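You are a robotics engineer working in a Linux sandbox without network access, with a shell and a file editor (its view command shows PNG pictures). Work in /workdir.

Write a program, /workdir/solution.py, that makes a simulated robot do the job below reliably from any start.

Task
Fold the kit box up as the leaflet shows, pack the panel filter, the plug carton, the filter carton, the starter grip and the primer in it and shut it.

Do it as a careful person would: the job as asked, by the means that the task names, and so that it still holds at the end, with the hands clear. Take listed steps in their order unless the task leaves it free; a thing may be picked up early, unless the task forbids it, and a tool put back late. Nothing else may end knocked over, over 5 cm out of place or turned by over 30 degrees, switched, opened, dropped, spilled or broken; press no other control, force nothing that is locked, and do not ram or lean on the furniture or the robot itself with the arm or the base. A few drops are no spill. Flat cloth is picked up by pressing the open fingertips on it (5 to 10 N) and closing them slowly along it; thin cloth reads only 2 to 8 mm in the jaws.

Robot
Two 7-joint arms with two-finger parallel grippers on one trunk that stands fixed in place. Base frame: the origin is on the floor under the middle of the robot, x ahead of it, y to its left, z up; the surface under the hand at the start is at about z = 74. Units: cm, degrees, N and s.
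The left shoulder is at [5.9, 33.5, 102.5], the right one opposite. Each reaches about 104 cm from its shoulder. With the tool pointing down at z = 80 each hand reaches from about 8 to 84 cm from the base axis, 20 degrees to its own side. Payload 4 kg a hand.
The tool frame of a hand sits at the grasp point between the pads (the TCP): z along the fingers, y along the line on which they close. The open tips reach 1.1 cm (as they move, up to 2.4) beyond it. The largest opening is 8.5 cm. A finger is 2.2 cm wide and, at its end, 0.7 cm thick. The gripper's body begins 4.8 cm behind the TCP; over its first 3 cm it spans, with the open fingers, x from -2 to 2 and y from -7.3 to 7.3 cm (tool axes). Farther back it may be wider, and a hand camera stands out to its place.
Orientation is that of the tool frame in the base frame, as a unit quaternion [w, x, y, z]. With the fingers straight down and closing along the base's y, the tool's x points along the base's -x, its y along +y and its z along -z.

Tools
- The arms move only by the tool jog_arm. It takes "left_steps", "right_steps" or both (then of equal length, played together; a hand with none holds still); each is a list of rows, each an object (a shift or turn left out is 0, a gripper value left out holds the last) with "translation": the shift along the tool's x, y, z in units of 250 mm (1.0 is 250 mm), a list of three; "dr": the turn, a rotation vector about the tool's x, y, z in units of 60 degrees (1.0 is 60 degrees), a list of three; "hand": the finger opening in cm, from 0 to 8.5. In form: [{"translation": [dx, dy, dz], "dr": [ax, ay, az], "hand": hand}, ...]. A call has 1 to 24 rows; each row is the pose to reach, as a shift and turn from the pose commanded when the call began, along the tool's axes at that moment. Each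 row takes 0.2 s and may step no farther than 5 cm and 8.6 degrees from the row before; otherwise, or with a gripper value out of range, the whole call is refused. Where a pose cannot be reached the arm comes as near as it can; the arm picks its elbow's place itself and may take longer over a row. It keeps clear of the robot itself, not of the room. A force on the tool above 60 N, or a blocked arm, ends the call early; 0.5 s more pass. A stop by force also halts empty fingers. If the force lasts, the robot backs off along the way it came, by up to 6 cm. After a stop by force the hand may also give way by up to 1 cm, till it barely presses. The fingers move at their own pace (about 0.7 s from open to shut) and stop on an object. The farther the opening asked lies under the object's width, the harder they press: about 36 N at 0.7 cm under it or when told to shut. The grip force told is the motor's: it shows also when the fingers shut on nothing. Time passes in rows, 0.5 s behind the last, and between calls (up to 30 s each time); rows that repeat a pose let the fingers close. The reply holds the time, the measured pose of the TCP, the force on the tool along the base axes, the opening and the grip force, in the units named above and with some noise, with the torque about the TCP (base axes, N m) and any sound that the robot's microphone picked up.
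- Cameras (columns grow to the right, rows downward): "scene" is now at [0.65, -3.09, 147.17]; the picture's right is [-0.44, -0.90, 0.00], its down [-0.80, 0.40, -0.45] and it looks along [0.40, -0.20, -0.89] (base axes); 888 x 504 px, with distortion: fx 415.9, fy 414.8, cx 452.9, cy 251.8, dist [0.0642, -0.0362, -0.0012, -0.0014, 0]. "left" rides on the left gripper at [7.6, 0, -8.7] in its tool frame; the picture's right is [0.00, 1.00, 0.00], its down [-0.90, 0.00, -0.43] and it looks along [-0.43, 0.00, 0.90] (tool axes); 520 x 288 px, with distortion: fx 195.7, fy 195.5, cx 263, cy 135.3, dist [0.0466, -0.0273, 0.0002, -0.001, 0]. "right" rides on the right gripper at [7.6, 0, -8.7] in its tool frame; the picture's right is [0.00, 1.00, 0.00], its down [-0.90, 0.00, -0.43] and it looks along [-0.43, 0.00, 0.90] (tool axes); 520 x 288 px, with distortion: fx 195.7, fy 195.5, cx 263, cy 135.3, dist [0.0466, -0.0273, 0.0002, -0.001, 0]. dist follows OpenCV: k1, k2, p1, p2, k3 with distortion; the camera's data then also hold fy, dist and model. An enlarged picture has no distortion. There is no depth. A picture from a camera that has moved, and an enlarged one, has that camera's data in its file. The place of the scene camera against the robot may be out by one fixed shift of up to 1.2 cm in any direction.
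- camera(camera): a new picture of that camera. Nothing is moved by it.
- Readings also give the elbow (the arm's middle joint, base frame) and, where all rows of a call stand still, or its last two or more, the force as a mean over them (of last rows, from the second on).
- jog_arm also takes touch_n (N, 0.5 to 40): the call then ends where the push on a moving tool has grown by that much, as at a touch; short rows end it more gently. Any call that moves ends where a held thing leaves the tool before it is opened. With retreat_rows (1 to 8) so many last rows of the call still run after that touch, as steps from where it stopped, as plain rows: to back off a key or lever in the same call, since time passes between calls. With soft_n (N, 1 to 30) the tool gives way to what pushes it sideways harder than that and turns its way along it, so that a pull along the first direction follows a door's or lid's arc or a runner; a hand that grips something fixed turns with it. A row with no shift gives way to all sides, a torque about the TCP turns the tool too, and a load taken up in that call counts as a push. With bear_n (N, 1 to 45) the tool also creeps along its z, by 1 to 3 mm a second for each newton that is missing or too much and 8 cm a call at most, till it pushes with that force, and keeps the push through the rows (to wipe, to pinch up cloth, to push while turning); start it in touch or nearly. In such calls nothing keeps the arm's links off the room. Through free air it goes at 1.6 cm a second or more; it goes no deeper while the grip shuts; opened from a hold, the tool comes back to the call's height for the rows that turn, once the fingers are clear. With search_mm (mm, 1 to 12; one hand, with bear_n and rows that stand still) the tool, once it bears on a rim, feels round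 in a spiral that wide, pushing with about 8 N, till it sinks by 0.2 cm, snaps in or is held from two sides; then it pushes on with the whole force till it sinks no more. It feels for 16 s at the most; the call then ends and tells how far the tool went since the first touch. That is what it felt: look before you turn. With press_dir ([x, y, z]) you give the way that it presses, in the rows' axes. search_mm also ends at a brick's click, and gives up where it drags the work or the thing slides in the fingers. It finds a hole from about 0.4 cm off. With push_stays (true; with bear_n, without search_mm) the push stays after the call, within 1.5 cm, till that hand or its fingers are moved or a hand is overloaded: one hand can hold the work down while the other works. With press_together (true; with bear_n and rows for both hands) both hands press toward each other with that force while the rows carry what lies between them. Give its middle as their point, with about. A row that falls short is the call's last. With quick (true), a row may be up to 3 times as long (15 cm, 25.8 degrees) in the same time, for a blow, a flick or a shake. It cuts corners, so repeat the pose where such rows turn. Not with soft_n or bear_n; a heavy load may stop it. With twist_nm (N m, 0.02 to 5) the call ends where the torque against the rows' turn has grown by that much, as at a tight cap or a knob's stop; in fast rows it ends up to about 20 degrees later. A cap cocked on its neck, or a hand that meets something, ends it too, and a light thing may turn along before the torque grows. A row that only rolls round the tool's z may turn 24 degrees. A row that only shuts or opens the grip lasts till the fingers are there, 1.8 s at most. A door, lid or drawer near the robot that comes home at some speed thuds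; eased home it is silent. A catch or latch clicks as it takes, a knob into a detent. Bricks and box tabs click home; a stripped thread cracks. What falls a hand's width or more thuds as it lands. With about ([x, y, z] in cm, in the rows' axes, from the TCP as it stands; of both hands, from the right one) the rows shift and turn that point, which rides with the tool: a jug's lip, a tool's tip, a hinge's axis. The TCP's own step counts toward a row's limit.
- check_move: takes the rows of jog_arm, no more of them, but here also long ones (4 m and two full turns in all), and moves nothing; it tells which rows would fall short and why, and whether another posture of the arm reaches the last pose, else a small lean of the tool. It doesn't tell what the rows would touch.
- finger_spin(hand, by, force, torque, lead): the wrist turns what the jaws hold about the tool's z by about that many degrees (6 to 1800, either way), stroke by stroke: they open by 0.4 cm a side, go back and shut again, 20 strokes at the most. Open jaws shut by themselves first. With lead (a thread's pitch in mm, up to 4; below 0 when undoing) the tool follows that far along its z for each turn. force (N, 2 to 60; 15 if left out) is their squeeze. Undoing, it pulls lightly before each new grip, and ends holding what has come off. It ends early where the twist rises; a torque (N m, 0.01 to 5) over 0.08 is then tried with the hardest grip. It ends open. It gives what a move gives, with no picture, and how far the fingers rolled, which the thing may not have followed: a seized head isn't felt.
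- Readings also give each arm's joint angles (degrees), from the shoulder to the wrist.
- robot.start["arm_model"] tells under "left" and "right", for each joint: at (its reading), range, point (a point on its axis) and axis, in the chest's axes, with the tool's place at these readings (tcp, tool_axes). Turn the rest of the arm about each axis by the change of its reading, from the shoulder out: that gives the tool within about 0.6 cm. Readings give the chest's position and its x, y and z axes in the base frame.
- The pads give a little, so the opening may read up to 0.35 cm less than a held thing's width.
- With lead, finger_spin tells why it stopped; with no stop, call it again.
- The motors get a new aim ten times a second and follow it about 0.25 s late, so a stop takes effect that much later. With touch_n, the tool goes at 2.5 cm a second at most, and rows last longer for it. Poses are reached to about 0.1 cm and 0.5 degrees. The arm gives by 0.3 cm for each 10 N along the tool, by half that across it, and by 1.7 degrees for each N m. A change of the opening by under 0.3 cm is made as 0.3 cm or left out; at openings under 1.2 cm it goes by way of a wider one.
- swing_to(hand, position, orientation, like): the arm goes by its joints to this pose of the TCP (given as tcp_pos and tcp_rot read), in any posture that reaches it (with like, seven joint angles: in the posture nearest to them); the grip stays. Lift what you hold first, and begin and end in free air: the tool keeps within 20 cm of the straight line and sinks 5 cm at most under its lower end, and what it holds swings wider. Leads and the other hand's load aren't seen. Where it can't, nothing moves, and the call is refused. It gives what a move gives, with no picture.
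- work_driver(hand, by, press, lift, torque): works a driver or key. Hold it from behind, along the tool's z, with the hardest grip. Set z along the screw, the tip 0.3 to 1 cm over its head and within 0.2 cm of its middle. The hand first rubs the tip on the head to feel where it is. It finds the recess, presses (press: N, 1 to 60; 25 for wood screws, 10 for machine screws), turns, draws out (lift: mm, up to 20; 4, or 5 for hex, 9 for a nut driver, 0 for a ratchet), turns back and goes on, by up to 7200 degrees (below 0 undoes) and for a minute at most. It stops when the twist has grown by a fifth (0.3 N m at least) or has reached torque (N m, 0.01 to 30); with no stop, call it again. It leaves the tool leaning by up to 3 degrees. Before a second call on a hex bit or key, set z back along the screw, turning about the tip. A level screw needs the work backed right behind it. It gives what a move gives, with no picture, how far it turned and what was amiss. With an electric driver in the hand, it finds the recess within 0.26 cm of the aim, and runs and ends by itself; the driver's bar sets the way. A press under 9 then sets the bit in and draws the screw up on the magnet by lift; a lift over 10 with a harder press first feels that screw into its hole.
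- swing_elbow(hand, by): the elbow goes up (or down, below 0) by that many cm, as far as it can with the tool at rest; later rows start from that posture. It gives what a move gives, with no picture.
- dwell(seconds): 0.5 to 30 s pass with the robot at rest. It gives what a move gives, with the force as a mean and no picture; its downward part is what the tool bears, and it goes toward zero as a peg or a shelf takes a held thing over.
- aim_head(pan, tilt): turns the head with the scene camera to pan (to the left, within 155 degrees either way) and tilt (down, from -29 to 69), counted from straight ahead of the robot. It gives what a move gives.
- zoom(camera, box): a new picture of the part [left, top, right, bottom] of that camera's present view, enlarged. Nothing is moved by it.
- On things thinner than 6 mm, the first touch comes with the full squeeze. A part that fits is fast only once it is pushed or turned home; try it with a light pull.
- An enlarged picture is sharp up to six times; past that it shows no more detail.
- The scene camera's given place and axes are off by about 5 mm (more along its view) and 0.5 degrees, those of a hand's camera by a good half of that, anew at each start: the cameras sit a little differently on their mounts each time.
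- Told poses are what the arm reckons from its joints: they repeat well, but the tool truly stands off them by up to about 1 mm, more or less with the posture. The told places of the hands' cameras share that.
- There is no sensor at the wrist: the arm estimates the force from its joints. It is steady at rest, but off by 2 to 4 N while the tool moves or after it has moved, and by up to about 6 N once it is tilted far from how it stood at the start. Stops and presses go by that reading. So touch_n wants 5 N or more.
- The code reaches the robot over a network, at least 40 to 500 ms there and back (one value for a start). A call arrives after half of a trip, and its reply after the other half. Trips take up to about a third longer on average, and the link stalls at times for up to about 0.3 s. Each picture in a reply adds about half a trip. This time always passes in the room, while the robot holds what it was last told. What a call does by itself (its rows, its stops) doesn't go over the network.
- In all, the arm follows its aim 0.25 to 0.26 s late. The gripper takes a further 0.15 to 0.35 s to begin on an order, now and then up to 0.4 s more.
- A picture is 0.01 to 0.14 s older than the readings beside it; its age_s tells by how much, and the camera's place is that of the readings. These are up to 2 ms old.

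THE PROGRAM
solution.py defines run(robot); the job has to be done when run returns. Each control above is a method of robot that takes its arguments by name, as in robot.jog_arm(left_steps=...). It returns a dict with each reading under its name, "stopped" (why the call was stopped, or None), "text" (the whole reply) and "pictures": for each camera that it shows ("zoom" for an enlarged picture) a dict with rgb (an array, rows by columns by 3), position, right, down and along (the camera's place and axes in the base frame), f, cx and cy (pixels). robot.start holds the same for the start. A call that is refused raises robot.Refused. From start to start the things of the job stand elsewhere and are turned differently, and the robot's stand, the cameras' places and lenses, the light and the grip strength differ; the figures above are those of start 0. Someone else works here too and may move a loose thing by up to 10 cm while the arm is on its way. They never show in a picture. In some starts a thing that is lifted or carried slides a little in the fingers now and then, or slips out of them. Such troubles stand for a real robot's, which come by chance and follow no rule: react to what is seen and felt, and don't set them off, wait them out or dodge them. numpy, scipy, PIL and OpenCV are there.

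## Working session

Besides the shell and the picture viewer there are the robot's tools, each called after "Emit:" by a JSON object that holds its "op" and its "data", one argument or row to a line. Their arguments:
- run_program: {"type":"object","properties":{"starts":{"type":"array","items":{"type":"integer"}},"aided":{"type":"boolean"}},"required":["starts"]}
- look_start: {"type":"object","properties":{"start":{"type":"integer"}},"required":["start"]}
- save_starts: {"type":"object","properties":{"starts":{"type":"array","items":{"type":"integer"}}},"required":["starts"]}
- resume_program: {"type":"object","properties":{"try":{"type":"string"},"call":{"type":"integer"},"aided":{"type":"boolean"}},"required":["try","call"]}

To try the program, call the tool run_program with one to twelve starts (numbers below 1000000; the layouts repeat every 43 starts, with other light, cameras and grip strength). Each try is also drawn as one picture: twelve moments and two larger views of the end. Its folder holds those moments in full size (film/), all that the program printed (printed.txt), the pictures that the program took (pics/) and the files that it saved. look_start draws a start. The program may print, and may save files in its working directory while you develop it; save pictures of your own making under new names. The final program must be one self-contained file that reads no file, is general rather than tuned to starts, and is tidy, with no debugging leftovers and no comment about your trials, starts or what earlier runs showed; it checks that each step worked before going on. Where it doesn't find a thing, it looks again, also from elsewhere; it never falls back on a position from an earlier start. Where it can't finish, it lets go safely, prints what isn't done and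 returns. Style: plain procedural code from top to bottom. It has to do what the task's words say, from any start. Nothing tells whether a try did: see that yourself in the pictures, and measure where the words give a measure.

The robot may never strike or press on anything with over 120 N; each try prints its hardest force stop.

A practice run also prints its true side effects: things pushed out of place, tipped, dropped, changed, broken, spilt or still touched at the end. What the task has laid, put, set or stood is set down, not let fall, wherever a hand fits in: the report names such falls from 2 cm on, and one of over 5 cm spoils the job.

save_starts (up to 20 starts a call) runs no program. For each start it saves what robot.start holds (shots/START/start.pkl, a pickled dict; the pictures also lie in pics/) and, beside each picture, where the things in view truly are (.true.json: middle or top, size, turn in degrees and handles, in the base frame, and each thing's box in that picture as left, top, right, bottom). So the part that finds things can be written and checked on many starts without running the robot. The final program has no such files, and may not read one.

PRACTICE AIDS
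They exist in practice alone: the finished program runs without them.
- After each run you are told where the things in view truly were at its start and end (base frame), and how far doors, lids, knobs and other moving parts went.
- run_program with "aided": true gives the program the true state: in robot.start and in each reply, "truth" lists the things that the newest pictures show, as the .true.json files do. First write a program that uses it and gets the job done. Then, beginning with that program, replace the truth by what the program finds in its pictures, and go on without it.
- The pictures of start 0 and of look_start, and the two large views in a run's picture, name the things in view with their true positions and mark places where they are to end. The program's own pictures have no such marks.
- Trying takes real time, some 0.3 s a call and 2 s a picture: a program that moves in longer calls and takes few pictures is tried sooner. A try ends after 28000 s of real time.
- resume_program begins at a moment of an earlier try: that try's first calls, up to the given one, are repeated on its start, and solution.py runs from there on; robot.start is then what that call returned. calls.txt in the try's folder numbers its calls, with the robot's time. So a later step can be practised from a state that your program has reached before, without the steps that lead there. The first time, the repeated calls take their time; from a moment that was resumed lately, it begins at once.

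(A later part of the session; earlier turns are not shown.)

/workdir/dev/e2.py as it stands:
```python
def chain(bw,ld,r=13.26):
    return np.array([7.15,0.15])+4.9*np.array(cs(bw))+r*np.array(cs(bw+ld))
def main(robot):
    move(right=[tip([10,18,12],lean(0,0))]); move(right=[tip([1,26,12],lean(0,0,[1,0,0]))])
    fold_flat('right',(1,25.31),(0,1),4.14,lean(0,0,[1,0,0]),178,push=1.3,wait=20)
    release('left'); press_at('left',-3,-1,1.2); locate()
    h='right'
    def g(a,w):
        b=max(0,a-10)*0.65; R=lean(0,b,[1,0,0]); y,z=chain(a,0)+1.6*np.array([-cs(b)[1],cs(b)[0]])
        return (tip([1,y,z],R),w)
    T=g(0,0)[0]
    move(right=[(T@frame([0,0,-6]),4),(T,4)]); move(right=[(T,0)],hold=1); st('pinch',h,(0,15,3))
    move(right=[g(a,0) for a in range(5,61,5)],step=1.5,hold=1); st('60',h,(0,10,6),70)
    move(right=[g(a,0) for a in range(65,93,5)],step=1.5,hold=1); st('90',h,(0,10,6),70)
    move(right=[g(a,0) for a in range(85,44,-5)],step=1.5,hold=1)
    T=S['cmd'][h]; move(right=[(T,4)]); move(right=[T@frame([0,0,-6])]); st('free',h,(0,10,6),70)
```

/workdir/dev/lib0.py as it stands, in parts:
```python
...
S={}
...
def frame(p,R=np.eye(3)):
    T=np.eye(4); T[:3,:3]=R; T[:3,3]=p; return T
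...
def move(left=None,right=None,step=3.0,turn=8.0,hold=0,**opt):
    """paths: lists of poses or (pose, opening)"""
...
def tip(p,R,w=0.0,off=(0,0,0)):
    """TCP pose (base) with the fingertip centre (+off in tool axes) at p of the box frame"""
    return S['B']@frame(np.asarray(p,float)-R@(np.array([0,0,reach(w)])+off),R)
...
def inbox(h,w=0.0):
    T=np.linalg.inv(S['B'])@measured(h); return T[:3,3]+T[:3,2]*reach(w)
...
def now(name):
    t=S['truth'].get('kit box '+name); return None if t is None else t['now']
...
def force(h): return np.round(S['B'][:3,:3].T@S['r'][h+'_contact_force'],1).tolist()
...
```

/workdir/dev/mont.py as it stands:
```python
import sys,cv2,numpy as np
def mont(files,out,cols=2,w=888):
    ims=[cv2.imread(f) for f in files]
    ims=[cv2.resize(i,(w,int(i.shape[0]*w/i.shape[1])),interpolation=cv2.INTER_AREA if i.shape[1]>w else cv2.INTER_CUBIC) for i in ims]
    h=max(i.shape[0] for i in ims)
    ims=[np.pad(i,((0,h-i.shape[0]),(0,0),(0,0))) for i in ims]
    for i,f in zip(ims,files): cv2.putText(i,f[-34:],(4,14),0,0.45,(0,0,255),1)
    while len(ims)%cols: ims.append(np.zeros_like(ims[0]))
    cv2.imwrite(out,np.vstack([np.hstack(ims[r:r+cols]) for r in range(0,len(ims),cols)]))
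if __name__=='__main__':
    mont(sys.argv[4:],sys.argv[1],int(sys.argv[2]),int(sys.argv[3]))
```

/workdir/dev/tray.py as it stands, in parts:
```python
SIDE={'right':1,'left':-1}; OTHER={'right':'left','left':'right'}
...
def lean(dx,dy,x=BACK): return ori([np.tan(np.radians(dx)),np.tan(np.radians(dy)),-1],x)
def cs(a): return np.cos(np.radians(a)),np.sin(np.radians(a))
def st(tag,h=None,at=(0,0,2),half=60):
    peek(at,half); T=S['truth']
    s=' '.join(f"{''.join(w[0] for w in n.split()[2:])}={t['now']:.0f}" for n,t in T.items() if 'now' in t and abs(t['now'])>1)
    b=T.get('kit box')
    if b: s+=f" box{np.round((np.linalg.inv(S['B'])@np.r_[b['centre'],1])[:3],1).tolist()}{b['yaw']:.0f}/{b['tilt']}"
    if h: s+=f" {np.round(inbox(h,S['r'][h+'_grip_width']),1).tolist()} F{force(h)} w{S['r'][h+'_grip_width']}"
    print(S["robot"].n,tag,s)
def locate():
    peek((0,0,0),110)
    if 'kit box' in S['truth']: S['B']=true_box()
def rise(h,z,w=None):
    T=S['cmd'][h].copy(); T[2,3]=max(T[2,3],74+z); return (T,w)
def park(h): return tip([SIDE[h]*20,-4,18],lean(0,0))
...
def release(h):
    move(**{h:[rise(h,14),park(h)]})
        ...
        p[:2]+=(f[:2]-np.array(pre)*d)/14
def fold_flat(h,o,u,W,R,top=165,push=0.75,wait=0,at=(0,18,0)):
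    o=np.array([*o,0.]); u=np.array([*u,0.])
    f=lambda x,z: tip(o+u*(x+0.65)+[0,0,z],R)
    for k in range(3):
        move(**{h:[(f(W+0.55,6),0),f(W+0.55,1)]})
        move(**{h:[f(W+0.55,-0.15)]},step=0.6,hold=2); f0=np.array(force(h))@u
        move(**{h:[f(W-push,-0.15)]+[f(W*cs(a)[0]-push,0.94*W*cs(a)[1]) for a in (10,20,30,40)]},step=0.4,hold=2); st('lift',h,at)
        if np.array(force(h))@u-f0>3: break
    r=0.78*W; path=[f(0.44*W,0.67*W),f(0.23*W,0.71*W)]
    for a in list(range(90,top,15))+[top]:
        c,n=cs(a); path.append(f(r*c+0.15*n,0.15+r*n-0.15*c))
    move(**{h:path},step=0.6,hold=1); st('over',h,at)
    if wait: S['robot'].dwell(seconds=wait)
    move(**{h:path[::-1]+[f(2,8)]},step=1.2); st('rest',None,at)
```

View /workdir/tmp/m1.png

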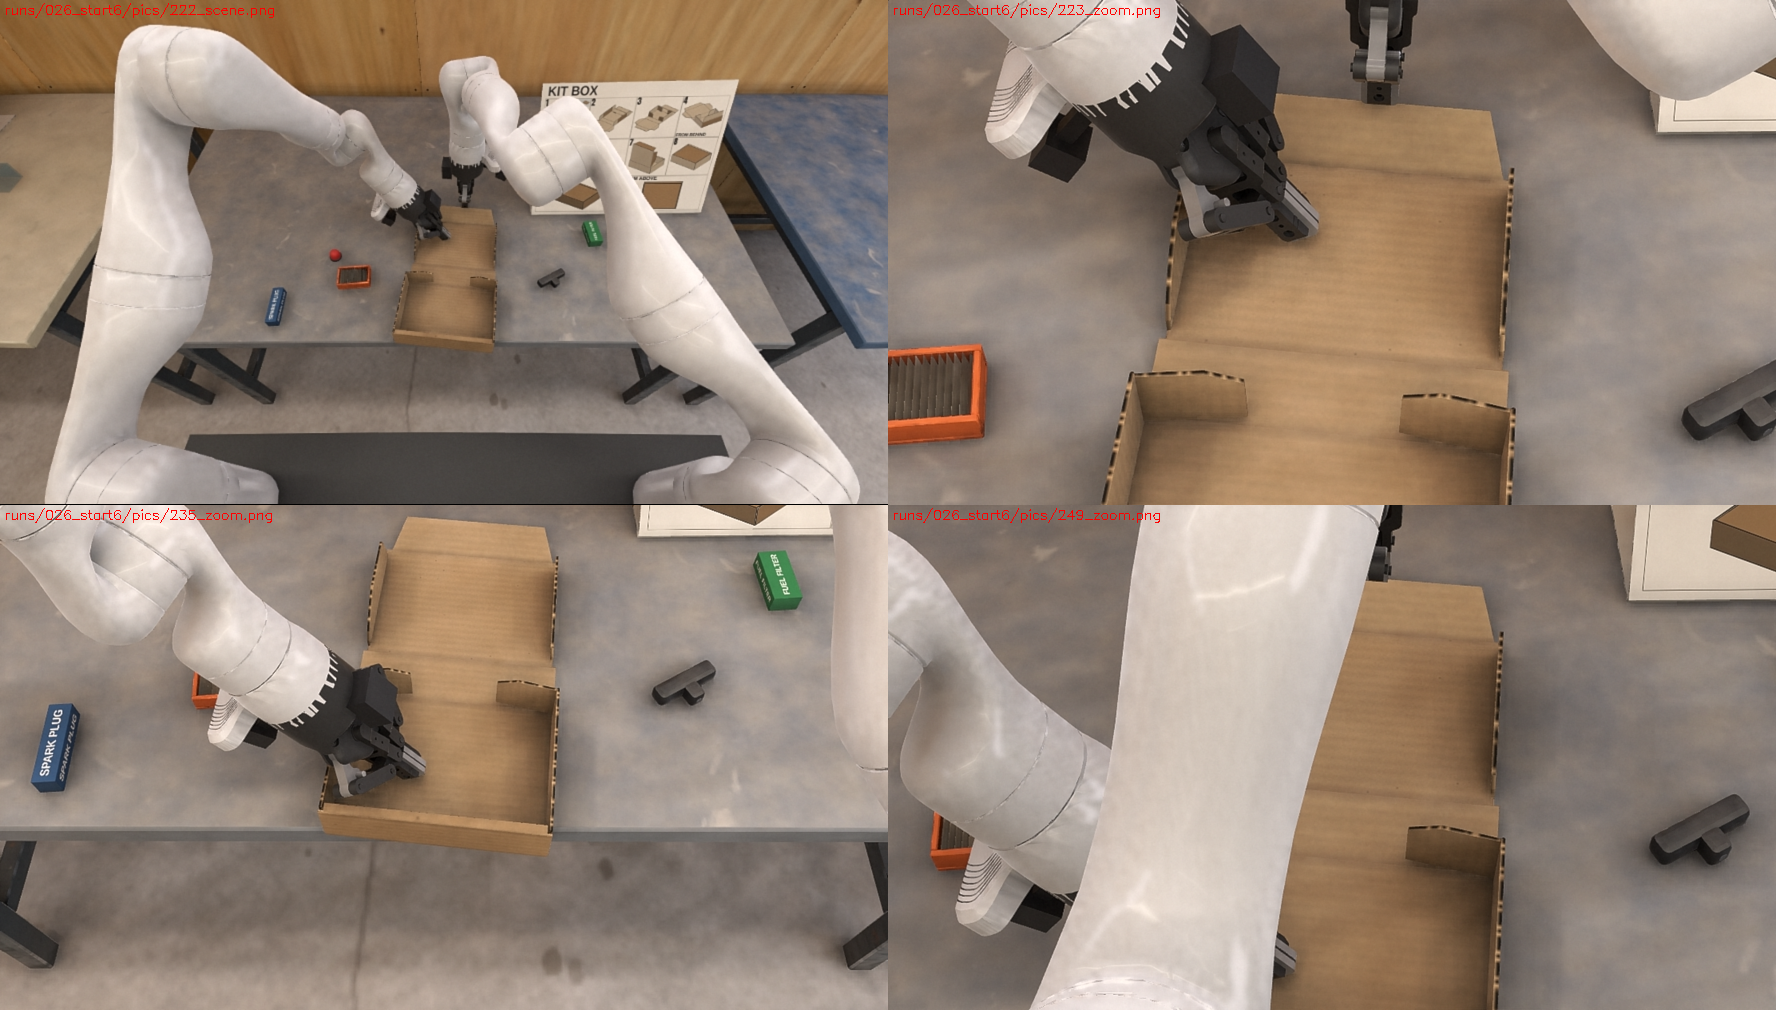

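```bash
cd /workdir; python3 dev/mont.py tmp/m1.png 2 888 runs/002_start6/pics/00{6,7,8,9}_zoom.png runs/002_start6/pics/01{0,1}_zoom.png
```

```text
(no output)
```

View /workdir/tmp/m1.png

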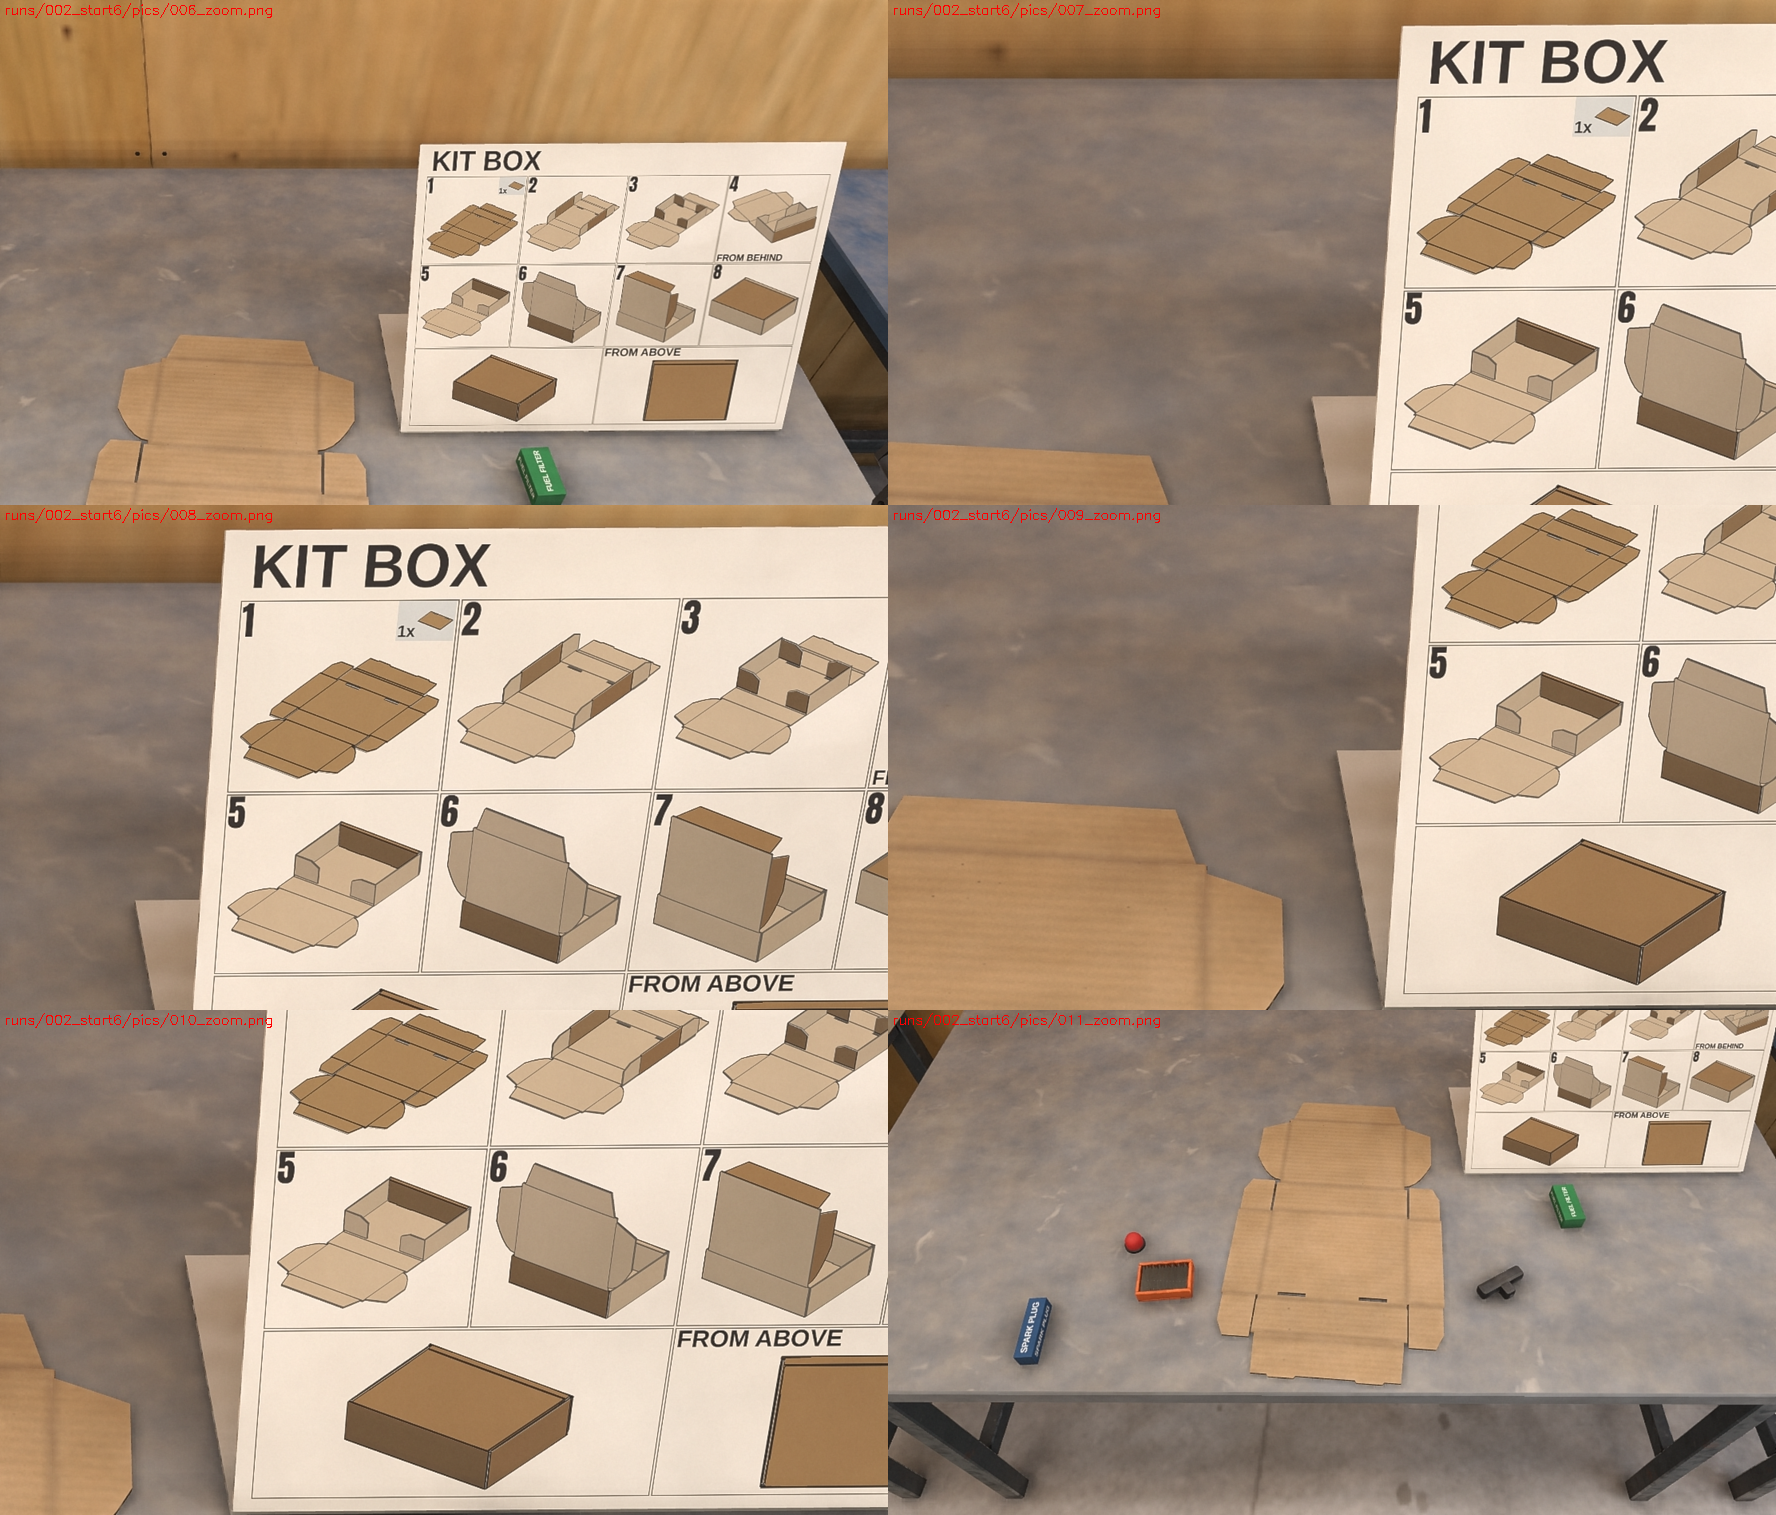

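```bash
cd /workdir; grep -h -E "lift|over|rest" runs/021_start6/printed.txt runs/023_start6/printed.txt runs/024_start6/printed.txt runs/025_start6/printed.txt | cut -c1-200; cat runs/026_start6/calls.txt | sed -n '174,184p'; cat tmp/lay.py
```

```text
13 lift rs=39 box[0.0, 0.0, 0.1]-94/0 [14.0, 0.0, 3.0] F[7.4, 0.5, 0.5] w0.0
15 over rs=152 rbe=-43 rfe=-43 box[0.0, 0.0, 0.1]-94/0 [6.8, 0.0, 2.1] F[6.9, -5.3, 20.8] w0.0
17 rest rs=81 rbe=-32 rfe=-32 box[0.0, 0.0, 0.1]-94/0
28 lift ls=38 rs=81 rbe=-32 rfe=-32 box[0.0, 0.0, 0.1]-94/0 [-14.0, 0.0, 3.0] F[-10.7, 1.0, 3.0] w0.0
30 over ls=152 rs=81 lbe=-44 lfe=-44 rbe=-32 rfe=-32 box[0.0, 0.0, 0.1]-94/0 [-6.8, -0.0, 2.1] F[-8.8, -4.7, 23.2] w0.0
32 rest rs=81 ls=82 rbe=-32 rfe=-32 lbe=-33 lfe=-33 box[0.0, 0.0, 0.1]-94/0
86 lift iw=17 lbe=82 wt=18 ls=79 lfe=82 rbe=82 rfe=83 box[-0.1, -0.0, 0.1]-94/0 [-0.0, -17.0, 2.9] F[-1.0, -15.0, 2.6] w0.0
88 over iw=147 wt=12 lbe=82 ls=79 lfe=82 rfe=83 rbe=82 box[-0.1, -0.0, 0.1]-94/0 [-0.1, -9.9, 1.7] F[-0.2, -1.4, 2.9] w0.0
90 rest lbe=82 ls=79 iw=77 lfe=82 wt=6 rbe=82 rfe=83 box[-0.1, -0.1, 0.1]-94/0
95 lifted iw=59 wt=5 lbe=82 fw=54 ls=79 lfe=82 rfe=83 rbe=82 box[0.0, 0.0, 0.1]-94/0 [-0.0, -9.4, 6.6] F[-0.8, -3.1, -1.3] w0.27
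140 lift rlw=37 lbe=82 rbe=82 rs=89 ls=89 box[0.1, 0.1, 0.2]-94/0 [13.0, 20.1, 2.5] F[8.8, -2.4, -2.6] w0.0
142 over rlw=163 rbe=82 lbe=82 rs=89 ls=89 box[0.1, 0.1, 0.2]-94/0 [6.7, 20.2, 1.2] F[-0.2, -0.8, 1.0] w0.0
144 rest rlw=73 lbe=82 rbe=82 ls=89 rs=89 box[0.1, 0.1, 0.2]-94/0
155 lift llw=33 rlw=73 rbe=82 lbe=82 ls=89 rs=89 box[0.2, -0.1, 0.2]-95/0 [-13.0, 20.1, 2.3] F[-11.3, -0.2, 0.4] w0.0
157 over llw=165 rlw=73 lbe=82 rbe=82 ls=89 rs=89 box[0.2, 0.0, 0.2]-95/0 [-6.7, 20.1, 1.0] F[-1.1, 0.7, 4.5] w0.0
159 rest rlw=73 llw=88 rbe=82 lbe=82 rs=89 ls=89 box[0.2, 0.0, 0.2]-95/0
171 over rlw=166 llw=88 rbe=82 lbe=82 rs=89 ls=89 box[-0.0, 0.1, 0.2]-95/0 [6.6, 20.1, 1.0] F[0.1, -0.2, 1.9] w0.0
175 rest llw=88 rlw=93 lbe=82 rbe=82 ls=89 rs=89 box[-0.0, 0.1, 0.2]-95/0 [12.4, 20.0, 8.2] F[-1.3, 0.6, -1.7] w0.0
182 lift lf=3 llw=88 rlw=93 lbe=82 rbe=82 ls=89 rs=89 box[-0.2, -0.0, 0.2]-96/0 [1.0, 28.4, 2.7] F[-0.9, 0.2, -1.2] w0.0
186 lift lf=4 llw=88 rlw=93 lbe=82 rbe=82 ls=89 rs=89 box[-0.2, -0.1, 0.2]-96/0 [1.1, 28.4, 2.7] F[-1.5, -0.6, -2.9] w0.0
190 lift lf=4 llw=88 rlw=93 lbe=82 rbe=82 ls=89 rs=89 box[-0.2, -0.1, 0.2]-96/0 [1.0, 28.5, 2.7] F[-0.7, -0.1, -2.2] w0.0
192 over lf=4 llw=88 rlw=93 lbe=82 rbe=82 ls=89 rs=89 box[-0.2, -0.1, 0.2]-96/0 [1.1, 22.9, 0.6] F[-2.2, 3.4, -2.1] w0.0
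195 rest llw=88 lf=4 rlw=93 lbe=82 rbe=82 ls=89 rs=89 box[-0.2, -0.1, 0.2]-96/0
174 326.7 s jog_arm
175 326.9 s zoom
176 328.2 s jog_arm
177 331.3 s jog_arm
178 333.1 s jog_arm
179 334.6 s jog_arm
180 338.5 s jog_arm
181 338.7 s camera
182 339.0 s zoom
183 343.4 s jog_arm
184 343.6 s zoom
import json,glob,numpy as np,cv2
im=np.full((900,1200,3),255,np.uint8)
for s in range(20):
    th={}
    for f in glob.glob(f'shots/{s}/**/*.true.json',recursive=True):
        for t in json.load(open(f))['things']: th[t['name']]=t
    b=th.get('kit box')
    if not b: print(s,'none'); continue
    c=np.array(b['centre'][:2]); a=np.radians(b['yaw']); R=np.array([[np.cos(a),-np.sin(a)],[np.sin(a),np.cos(a)]])
    d=[np.linalg.norm(c+R@[sx*x,y]-[5.9,-sx*33.5]) for sx in(-1,1) for x,y in((13,8),(9,11.5))]
    out=f"{s} c{c} {b['yaw']+90:+.0f} reach {np.round(d).astype(int)} front x {min((c+R@[x,-17.8])[0] for x in(-9,9)):.0f}/{(c+R@[0,-17.8])[0]:.0f} "
    for n in('panel filter','plug carton','filter carton','starter grip','primer'):
        if n in th:
            t=th[n]; q=R.T@(np.array(t['centre'][:2])-c); out+=f" {n[:4]}{np.round(q).astype(int).tolist()}"
            p=cv2.boxPoints(((600+q[0]*10,450-q[1]*10),(t['size'][0]*10,t['size'][1]*10),-(t['yaw']-b['yaw'])))
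            cv2.polylines(im,[p.astype(int)],True,(0,0,200)); cv2.putText(im,str(s),(int(595+q[0]*10),int(455-q[1]*10)),0,.4,(0,0,0))
    print(out)
exec(open('dev/model.py').read())
for n in PAN: cv2.polylines(im,[np.array([[600+x*10,450-y*10] for x,y in PAN[n][3]]).astype(int)],True,(0,100,0))
cv2.imwrite('tmp/m1.png',im)
```

```bash
cd /workdir; python3 - <<'E'
s=open('dev/tray.py').read()
i=s.index('def fold_flat')
s=s[:i]+'''def fold_flat(h,o,u,W,R,top=165,push=1.2,wait=0,at=(0,18,0)):
    o=np.array([*o,0.]); u=np.array([*u,0.]); e=np.zeros(3)
    f=lambda x,z: tip(o+u*(x+0.65)+[0,0,z]-e,R)
    for k in range(3):
        move(**{h:[(f(W+0.55,6),0),f(W+0.55,1)]},hold=3)
        e+=inbox(h)-(o+u*(W+1.2)+[0,0,1]); print('err',e.round(2))
        move(**{h:[f(W+0.55,-0.15)]},step=0.6,hold=2); f0=np.array(force(h))@u
        move(**{h:[f(W-push,-0.15)]+[f(W*cs(a)[0]-push,W*cs(a)[1]-0.15) for a in (10,20,30,40)]},step=0.4,hold=2); st('lift',h,at)
        if np.array(force(h))@u-f0>3: break
    move(**{h:[f(W*cs(a)[0]-1.0,W*cs(a)[1]-0.2) for a in (50,60)]+[f(0.1*W,0.8*W)]},step=0.4,hold=1); st('up',h,at)
    r=0.78*W; path=[]
    for a in list(range(90,top,15))+[top]:
        c,n=cs(a); path.append(f(r*c+0.15*n,0.15+r*n-0.15*c))
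    move(**{h:path},step=0.6,hold=1); st('over',h,at)
    if wait: S['robot'].dwell(seconds=wait)
    move(**{h:path[::-1]+[f(1.5,r),f(1.5,8)]},step=1.2); st('rest',None,at)
def tip_tray(h,x=0,top=92):
    R=lean(0,0,[SIDE[h],0,0]); W=14.47
    f=lambda d,z: tip([x,7.15-d-0.65,z],R)
    move(**{h:[(f(W+1,9),0),f(W+1,0.3)]},hold=2)
    move(**{h:[f(W-0.6,0.1)]+[f(W*cs(a)[0]-0.6,W*cs(a)[1]-0.5) for a in range(5,46,5)]},step=0.8,hold=1); st('45',h,(0,5,5),70)
    path=[f(W*cs(a)[0]-0.4,W*cs(a)[1]-0.5-(a-45)/30) for a in range(50,86,5)]+[f(13*cs(top)[0]+0.15,12.5)]
    move(**{h:path},step=1.2,hold=1); st('90',h,(0,5,5),70)
    move(**{h:path[::-1]+[f(13,9.5),f(13,18)]},step=1.5); st('free',h,(0,5,5),70)
'''
open('dev/tray.py','w').write(s)
open('dev/e2.py','w').write('''def main(robot):
    move(right=[tip([10,18,12],lean(0,0))]); move(right=[tip([1,26,12],lean(0,0,[1,0,0]))])
    fold_flat('right',(1,25.31),(0,1),4.14,lean(0,0,[1,0,0]),178,push=1.3,wait=20)
    move(right=[rise('right',14),tip([8,10,14],lean(0,0,[1,0,0])),tip([2,-9,14],lean(0,0,[1,0,0]))]); locate()
    tip_tray('right',2)
    move(right=[tip([15,-8,18],lean(0,0,[1,0,0]))])
    p=inbox('left'); R=lean(32,0,[-1,0,0]); r=p[1]-7.15
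    move(left=[tip([p[0],7.15+r*cs(a)[0]-1.3*cs(a)[1],0.9+r*cs(a)[1]+1.3*cs(a)[1]],R) for a in range(0,61,10)],step=1,hold=2); st('let up','left',(0,5,5),70)
    move(left=[rise('left',24),park('left')]); st('end',None,(0,5,5),70)
''')
E
./mk e2 24 175
```

```text
/workdir/runs/024_start6
```

Emit:
{"op": "resume_program", "data": {
  "try": "024_start6",
  "call": 175,
  "aided": true
}}

```text
start 6: the program ran to its end; ended at 403 s after 28 calls; force stops 0; side effects: none; picture: runs/027_start6/film.png
truly, at the start (base frame, cm): kit box middle [52.3, 0.2, 74.1], turned -94.0 degrees; panel filter middle [47.8, 22.6, 75.0], turned 95.0 degrees; kit box inside top [52.5, 0.2, 74.3], turned -94.0 degrees; plug carton middle [40.5, 37.8, 75.1], turned 4.0 degrees; filter carton middle [60.1, -32.9, 75.1], turned 4.0 degrees; starter grip middle [47.1, -21.7, 74.9], turned -60.0 degrees; primer middle [54.0, 28.0, 75.1], turned 152.0 degrees; kit box right side middle [51.4, -11.9, 74.1], turned to 0.0 degrees (shut 90.0, open 0.0); kit box right front ear middle [41.7, -11.1, 74.1], turned to -0.0 degrees (shut 90.0, open 0.0); kit box left front ear middle [43.5, 13.0, 74.1], turned to -0.0 degrees (shut 90.0, open 0.0); kit box right back ear middle [61.0, -12.6, 74.1], turned to 0.0 degrees (shut 90.0, open 0.0); kit box left side middle [53.2, 12.3, 74.1], turned to 0.0 degrees (shut 90.0, open 0.0); kit box left back ear middle [62.7, 11.6, 74.1], turned to 0.0 degrees (shut 90.0, open 0.0); kit box right lid wing middle [70.5, -12.2, 74.1], turned to 0.0 degrees (shut 90.0, open 0.0); kit box front wall middle [42.7, 0.9, 74.1], turned to -0.0 degrees (shut 90.0, open 0.0); kit box back wall middle [61.9, -0.5, 74.1], turned to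 -0.0 degrees (shut 90.0, open 0.0)
truly, at the end (base frame, cm): kit box middle [40.7, 1.8, 78.2], turned -96.0 degrees; panel filter middle [47.8, 22.6, 75.0], turned 95.0 degrees; kit box inside top [40.9, 1.8, 78.2], turned -96.0 degrees; plug carton middle [40.5, 37.8, 75.1], turned 4.0 degrees; filter carton middle [60.1, -32.9, 75.1], turned 4.0 degrees; starter grip middle [47.1, -21.7, 74.9], turned -60.0 degrees; primer middle [54.0, 28.0, 75.1], turned 152.0 degrees; kit box wall top middle [37.8, 2.1, 86.1], turned to 85.9 degrees (shut 90.0, open 0.0); kit box left side middle [43.1, 11.3, 80.2], turned to 89.0 degrees (shut 90.0, open 0.0); kit box right side middle [41.0, -8.0, 80.2], turned to 89.0 degrees (shut 90.0, open 0.0); kit box front wall middle [36.1, 2.3, 84.2], turned to 89.4 degrees (shut 90.0, open 0.0); kit box inner wall middle [36.8, 2.3, 83.9], turned to 93.2 degrees (shut 90.0, open 0.0); kit box left back ear middle [48.7, 7.9, 76.2], turned to 84.0 degrees (shut 90.0, open 0.0); kit box right back ear middle [47.1, -5.9, 76.2], turned to 84.0 degrees (shut 90.0, open 0.0); kit box back wall middle [49.0, 0.9, 74.1], turned to 34.1 degrees (shut 90.0, open 0.0); kit box left lid wing middle [59.4, 9.0, 76.0], turned to 88.2 degrees (shut 90.0, open 0.0)
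truly, parts that move: kit box right side turns from 90 (shut) to 0 (open) degrees: 0 at the start, 0 to 89.3 on the way, 89 at the end; kit box right front ear turns from 90 (shut) to 0 (open) degrees: -0 at the start, -0 to -0 on the way, -0 at the end; kit box left front ear turns from 90 (shut) to 0 (open) degrees: -0 at the start, -0 to -0 on the way, -0 at the end; kit box right back ear turns from 90 (shut) to 0 (open) degrees: 0 at the start, 0 to 84 on the way, 84 at the end; kit box left side turns from 90 (shut) to 0 (open) degrees: 0 at the start, 0 to 89.3 on the way, 89 at the end; kit box left back ear turns from 90 (shut) to 0 (open) degrees: 0 at the start, 0 to 89.3 on the way, 84 at the end; kit box right lid wing turns from 90 (shut) to 0 (open) degrees: 0 at the start, 0 to 93.4 on the way, 93.4 at the end; kit box front wall turns from 90 (shut) to 0 (open) degrees: -0 at the start, -0 to 90.5 on the way, 89.4 at the end
   TXT 4.20 times; it has an f, cx and cy of its own
err [0.04 0.11 0.18]
182 lift lf=44 llw=88 rlw=93 lbe=82 rbe=82 ls=89 rs=89 box[-0.6, -0.5, 0.2]-97/0 [1.3, 28.3, 2.8] F[0.3, 9.4, 2.2] w0.0
184 up lf=68 llw=88 rlw=93 lbe=82 rbe=82 ls=89 rs=89 box[-0.6, -0.5, 0.2]-97/0 [1.2, 26.8, 3.9] F[-0.1, 6.5, 2.9] w0.0
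186 over lf=169 llw=88 rlw=93 lbe=82 rbe=82 ls=89 rs=89 box[-0.6, -0.5, 0.2]-97/0 [0.9, 22.8, 0.8] F[-1.0, 0.1, 3.3] w0.0
189 rest llw=88 lf=102 rlw=93 lbe=82 rbe=82 ls=89 rs=89 box[-0.6, -0.5, 0.2]-97/0
194 45 fw=90 iw=93 wt=86 llw=88 lf=102 bw=38 lbe=85 rs=89 box[-0.2, 2.3, 4.6]-96/38 [2.0, -3.5, 9.8] F[-0.3, -8.3, 2.7] w0.0
196 90 fw=90 iw=93 wt=86 llw=88 lf=102 lbe=89 bw=86 rs=89 box[-0.2, 7.4, 7.3]-96/86 [1.9, 7.4, 14.5] F[3.3, -1.6, 33.2] w0.0
198 free llw=88 lf=102 wt=86 fw=89 bw=34 iw=93 lbe=84 rlw=93 box[-0.1, 2.0, 4.2]-96/34 [2.1, -6.4, 18.0] F[-1.1, -1.1, -2.2] w0.0
201 let up lbe=84 ls=89 wt=86 bw=34 llw=88 iw=93 fw=89 rbe=84 box[-0.1, 2.0, 4.2]-96/34 [-2.8, 12.9, 13.7] F[-1.5, -0.3, 0.5] w0.0
203 end wt=86 ls=89 rs=89 fw=89 iw=93 lbe=84 rbe=84 bw=34 llw=88 box[-0.1, 2.0, 4.2]-96/34
```

```bash
cd /workdir
cat > dev/e2.py <<'E'
def on_tray(y,z,a):
    c,n=cs(a); return 7.15+(y-7.15)*c+(z-.15)*n, .15-(y-7.15)*n+(z-.15)*c
def chain(bw,ld,r=13.26,d=0):
    c,n=cs(bw+ld)
    return np.array([7.15,0.15])+4.9*np.array(cs(bw))+r*np.array([c,n])+d*np.array([n,-c])
def main(robot):
    h='left'; R=lean(0,0)
    f=lambda a,dz: tip([-3,*(np.array(on_tray(-6.85,5.25,a))+[0,dz])],R)
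    move(left=[f(40,4)]); move(left=[f(a,0) for a in range(40,-1,-5)],step=1,hold=2); st('down',h,(0,5,5),70)
    move(left=[f(0,5)]); locate(); st('free',h,(0,5,5),70)
    R=lean(40,0,[-1,0,0]); T=tip([-6.3,-6.85,3.3],R)
    move(left=[(T@frame([0,0,-6]),3)]); move(left=[T]); move(left=[(T,0.3)],hold=1); st('pinch',h,(0,5,5),70)
    h='right'; R=lean(0,0); b=now('back wall') or 38
    def g(bw,ld):
        if bw+ld<=90:
            y,z=chain(bw,ld,13.26,0.15); return tip([2,y+1.1,z-2],R)
        y,z=chain(bw,ld,11,0.15); return tip([2,y+1.1,z],R)
    y,z=chain(b-8,0)
    move(right=[tip([10,5,24],R),tip([2,y+1.1,24],R),g(b-8,0)])
    move(right=[g(a,0) for a in range(int(b),91,6)],step=1.2,hold=1); st('90',h,(0,5,7),70)
    for a0,a1 in ((0,30),(30,50)):
        move(right=[g(90,a) for a in range(a0+5,a1+1,5)],step=1.2,hold=1); st(str(a1),h,(0,5,7),70)
    move(left=[(T,3)]); move(left=[T@frame([0,0,-8])]); st('rel',h,(0,3,5),60)
    for a0,a1 in ((50,65),(65,75),(75,85),(85,92)):
        move(right=[g(90,a) for a in np.linspace(a0,a1,4)[1:]],step=0.6,hold=2); st(str(a1),h,(0,3,5),60)
    move(right=[rise(h,8)],step=0.5); move(right=[rise(h,22)]); st('end',h,(0,3,5),60)
    release('right'); release('left'); robot.dwell(seconds=5); st('end',h,(0,3,5),60)
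E
./mk e2 27 203
```

```text
/workdir/runs/027_start6
```

Emit:
{"op": "resume_program", "data": {
  "try": "027_start6",
  "call": 203,
  "aided": true
}}

```text
start 6: the program ran to its end; ended at 465 s after 37 calls; force stops 0; side effects: none; picture: runs/028_start6/film.png
truly, at the start (base frame, cm): kit box middle [52.3, 0.2, 74.1], turned -94.0 degrees; panel filter middle [47.8, 22.6, 75.0], turned 95.0 degrees; kit box inside top [52.5, 0.2, 74.3], turned -94.0 degrees; plug carton middle [40.5, 37.8, 75.1], turned 4.0 degrees; filter carton middle [60.1, -32.9, 75.1], turned 4.0 degrees; starter grip middle [47.1, -21.7, 74.9], turned -60.0 degrees; primer middle [54.0, 28.0, 75.1], turned 152.0 degrees; kit box right side middle [51.4, -11.9, 74.1], turned to 0.0 degrees (shut 90.0, open 0.0); kit box right front ear middle [41.7, -11.1, 74.1], turned to -0.0 degrees (shut 90.0, open 0.0); kit box left front ear middle [43.5, 13.0, 74.1], turned to -0.0 degrees (shut 90.0, open 0.0); kit box right back ear middle [61.0, -12.6, 74.1], turned to 0.0 degrees (shut 90.0, open 0.0); kit box left side middle [53.2, 12.3, 74.1], turned to 0.0 degrees (shut 90.0, open 0.0); kit box left back ear middle [62.7, 11.6, 74.1], turned to 0.0 degrees (shut 90.0, open 0.0); kit box right lid wing middle [70.5, -12.2, 74.1], turned to 0.0 degrees (shut 90.0, open 0.0); kit box front wall middle [42.7, 0.9, 74.1], turned to -0.0 degrees (shut 90.0, open 0.0); kit box back wall middle [61.9, -0.5, 74.1], turned to -0.0 degrees (shut 90.0, open 0.0)
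truly, at the end (base frame, cm): kit box middle [38.3, 1.7, 74.1], turned -102.0 degrees; panel filter middle [47.8, 22.6, 75.0], turned 95.0 degrees; kit box inside top [38.5, 1.6, 74.3], turned -102.0 degrees; plug carton middle [40.5, 37.8, 75.1], turned 4.0 degrees; starter grip middle [47.1, -21.7, 74.9], turned -60.0 degrees; primer middle [54.0, 28.0, 75.1], turned 152.0 degrees; kit box right lid wing middle [43.6, -8.7, 84.5], turned to 93.3 degrees (shut 90.0, open 0.0); kit box left lid wing middle [47.4, 9.2, 84.5], turned to 88.2 degrees (shut 90.0, open 0.0); kit box right side middle [36.3, -7.8, 76.6], turned to 89.4 degrees (shut 90.0, open 0.0); kit box left side middle [40.3, 11.1, 76.6], turned to 89.4 degrees (shut 90.0, open 0.0); kit box lid flap middle [44.4, 0.4, 90.3], turned to 102.1 degrees (shut 90.0, open 0.0); kit box left front ear middle [33.0, 9.7, 76.6], turned to 89.6 degrees (shut 90.0, open 0.0); kit box right back ear middle [43.7, -6.5, 76.6], turned to 86.5 degrees (shut 90.0, open 0.0); kit box lid middle [47.3, -0.2, 84.5], turned to 49.5 degrees (shut 90.0, open 0.0); kit box left back ear middle [46.6, 7.0, 76.6], turned to 86.5 degrees (shut 90.0, open 0.0); kit box wall top middle [31.6, 3.1, 79.1], turned to 83.8 degrees (shut 90.0, open 0.0)
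truly, parts that move: kit box right side turns from 90 (shut) to 0 (open) degrees: 0 at the start, 0 to 89.4 on the way, 89.4 at the end; kit box right front ear turns from 90 (shut) to 0 (open) degrees: -0 at the start, -0 to 89.6 on the way, 89.6 at the end; kit box left front ear turns from 90 (shut) to 0 (open) degrees: -0 at the start, -0 to 89.6 on the way, 89.6 at the end; kit box right back ear turns from 90 (shut) to 0 (open) degrees: 0 at the start, 0 to 89.9 on the way, 86.5 at the end; kit box left side turns from 90 (shut) to 0 (open) degrees: 0 at the start, 0 to 89.4 on the way, 89.4 at the end; kit box left back ear turns from 90 (shut) to 0 (open) degrees: 0 at the start, 0 to 90 on the way, 86.5 at the end; kit box right lid wing turns from 90 (shut) to 0 (open) degrees: 0 at the start, 0 to 93.4 on the way, 93.3 at the end; kit box front wall turns from 90 (shut) to 0 (open) degrees: -0 at the start, -0 to 90.5 on the way, 89.4 at the end
   TXT 3.61 times; it has an f, cx and cy of its own
207 down wt=86 fw=89 iw=93 lfe=90 rfe=90 ls=89 rs=89 lbe=84 bw=34 rbe=84 box[-0.2, 0.6, 0.1]-96/0 [-3.0, -6.8, 5.3] F[-0.2, 1.1, 3.3] w0.0
210 free wt=86 iw=93 fw=89 lfe=90 rfe=90 ls=89 rs=89 lbe=84 bw=34 rbe=84 box[0.0, 0.0, 0.1]-96/0 [-2.9, -7.3, 10.2] F[-0.4, 1.3, -0.7] w0.0
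214 pinch ls=89 wt=86 iw=95 fw=90 lbe=84 rfe=90 bw=34 rs=89 rbe=84 box[0.0, 0.0, 0.2]-96/0 [-6.2, -6.8, 3.2] F[-0.6, -0.7, 0.8] w0.95
218 90 lf=102 l=7 ls=89 wt=86 iw=95 fw=90 rlw=93 llw=88 lbe=89 box[0.0, 0.0, 0.2]-96/0 [2.1, 9.4, 16.4] F[-1.6, 0.4, -3.9] w0.0
220 30 lf=102 l=29 ls=89 wt=86 iw=95 fw=90 rlw=93 llw=88 lbe=90 box[0.0, 0.0, 0.2]-96/0 [2.1, 2.9, 14.7] F[-0.1, 1.5, -1.2] w0.0
222 50 lf=102 l=49 ls=89 wt=85 iw=95 fw=90 llw=96 rlw=93 lbe=90 bw=90 box[0.1, -0.1, 0.2]-97/0 [2.1, -0.0, 12.3] F[-2.1, 2.0, 2.0] w0.0
225 rel lf=102 l=48 llw=88 rlw=93 lfe=90 ls=89 wt=84 iw=95 bw=90 fw=89 box[0.2, -0.3, 0.1]-100/0 [2.1, -0.0, 12.3] F[-1.6, 0.7, 1.2] w0.0
227 65 l=63 lf=102 rlw=93 llw=88 wt=84 lfe=90 iw=95 fw=89 ls=89 rfe=90 box[0.4, -0.5, 0.1]-100/0 [2.1, -1.6, 9.9] F[-1.7, 0.8, -0.8] w0.0
229 75 l=73 lf=102 wt=84 rlw=93 iw=95 fw=89 llw=88 lfe=90 rfe=90 rs=89 box[0.4, -0.5, 0.2]-100/0 [2.1, -2.2, 8.1] F[-1.5, -0.2, -2.2] w0.0
231 85 l=84 lf=102 wt=84 iw=95 fw=89 rlw=93 rs=89 lfe=90 llw=88 bw=90 box[0.4, -0.6, 0.1]-100/0 [2.1, -2.6, 6.2] F[0.7, -0.7, -0.3] w0.0
233 92 l=92 wt=84 lf=102 iw=95 fw=89 rfe=90 rlw=93 rs=89 bw=90 lfe=90 box[0.4, -0.5, 0.1]-100/0 [2.1, -2.6, 4.9] F[-0.8, -0.1, 2.0] w0.0
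236 end lf=102 lfe=90 ls=89 wt=84 llw=88 iw=95 fw=89 l=50 rlw=93 box[0.4, -1.0, 0.1]-102/0 [2.1, -2.7, 19.7] F[-2.3, 0.0, -1.5] w0.0
240 end rlw=93 llw=88 rs=89 ls=89 lf=102 lfe=90 rbe=86 l=50 lbe=86 box[0.4, -1.0, 0.1]-102/0 [20.1, -3.9, 18.0] F[-0.6, 0.9, -1.6] w0.0
```

```bash
cd /workdir
cat >> dev/tray.py <<'E'
def on_tray(y,z,a):
    c,n=cs(a); return 7.15+(y-7.15)*c+(z-.15)*n, .15-(y-7.15)*n+(z-.15)*c
def chain(bw,ld,r=13.26,d=0):
    c,n=cs(bw+ld)
    return np.array([7.15,0.15])+4.9*np.array(cs(bw))+r*np.array([c,n])+d*np.array([n,-c])
def on_flap(ld,fl,s):
    c,n=cs(90+ld+fl); return chain(90,ld)+s*np.array([c,n])+0.15*np.array([n,-c])
def tray_down(h,a0=44):
    R=lean(0,0)
    f=lambda a,dz: tip([SIDE[h]*3,*(np.array(on_tray(-6.85,5.25,a))+[0,dz])],R)
    move(**{h:[f(a0,4)]}); move(**{h:[f(a,0) for a in np.linspace(a0,0,9)]},step=1,hold=2); st('down',h,(0,5,5),70)
    move(**{h:[f(0,5)]})
E
cat > dev/e2.py <<'E'
def main(robot):
    move(right=[tip([10,18,12],lean(0,0))]); move(right=[tip([1,26,12],lean(0,0,[1,0,0]))])
    fold_flat('right',(1,25.31),(0,1),4.14,lean(0,0,[1,0,0]),92,push=1.3)
    move(right=[rise('right',14),tip([8,10,14],lean(0,0,[1,0,0])),tip([2,-9,14],lean(0,0,[1,0,0]))]); locate()
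    tip_tray('right',2)
    move(right=[tip([15,-8,18],lean(0,0))])
    move(left=[rise('left',22),park('left')])
    tray_down('left',40); locate()
    R=lean(40,0,[-1,0,0]); T=tip([-5.5,-6.85,3.3],R)
    move(left=[(T@frame([0,0,-6]),3)]); move(left=[T]); move(left=[(T,0.3)],hold=1)
    h='right'; R=lean(0,0); b=now('back wall') or 38
    def g(bw,ld):
        if bw+ld<=90:
            y,z=chain(bw,ld,13.26,0.15); return tip([4,y+1.1,z-2],R)
        y,z=chain(bw,ld,11,0.15); return tip([4,y+1.1,z],R)
    y,z=chain(b-8,0)
    move(right=[tip([10,5,24],R),tip([4,y+1.1,24],R),g(b-8,0)])
    move(right=[g(a,0) for a in range(int(b),91,6)],step=1.2,hold=1); st('90',h,(0,5,7),70)
    move(right=[g(90,a) for a in range(5,36,5)],step=1.2,hold=1); st('35',h,(0,5,7),70)
    move(left=[(T,2.5)]); move(left=[T@frame([0,0,-8])]); st('rel',h,(0,3,5),60)
    def g(ld):
        y,z=chain(90,ld,np.interp(ld,[35,58],[11,8]),0.15); return tip([4,y+1.1,z],lean(-(ld-35)*0.7,0))
    move(right=[g(a) for a in (40,45,50,55,58)],step=1,hold=2); locate(); st('58',h,(0,3,5),60)
    R=lean(15,0)
    def p(ld,fl,s=2.3,dz=0):
        y,z=on_flap(ld,fl,s); return tip([-3,y-1.1,z+dz+0.15],R)
    move(left=[(tip([-14,-9,16],R),0),p(58,50,dz=3)]); move(left=[p(58,50),p(60,56)],step=0.6,hold=1); st('touch','left',(0,0,5),60)
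    R2=lean(0,0)
    move(right=[rise(h,15),(tip([0,9.5,14],R2),7),tip([0,9.5,2.5],R2,7)]); move(right=[tip([0,8.4,2.5],R2,7)],step=0.5,hold=1); st('brace',h,(0,0,5),60)
    for ld,fl in ((62,75),(64,90),(66,102),(70,102),(74,100),(78,98)):
        move(left=[p(ld,fl)],step=0.4,hold=2); st(f'{ld},{fl}','left',(0,0,5),60)
    T=S['cmd']['left']; U=frame(T[:3,3]+S['B'][:3,:3]@[0,-1.2,0],T[:3,:3])
    move(left=[U],step=0.4,hold=3); st('back','left',(0,0,5),60)
    move(left=[rise('left',14),tip([-2,-3.5,10.5],R2)],right=[rise('right',12),(tip([14,9,14],R2),0)]); st('above','left',(0,0,5),60)
    move(left=[tip([-2,-3.5,5.1],R2)],step=0.5,hold=3); st('pressed','left',(0,0,5),60)
    move(left=[tip([-2,-3.5,8],R2)],step=0.5); release('left'); release('right'); st('end',h,(0,0,5),45)
    robot.dwell(seconds=30); st('end',h,(0,0,5),45)
    robot.dwell(seconds=30); st('end',h,(0,0,5),45)
E
./mk e2 24 175
```

```text
/workdir/runs/024_start6
```

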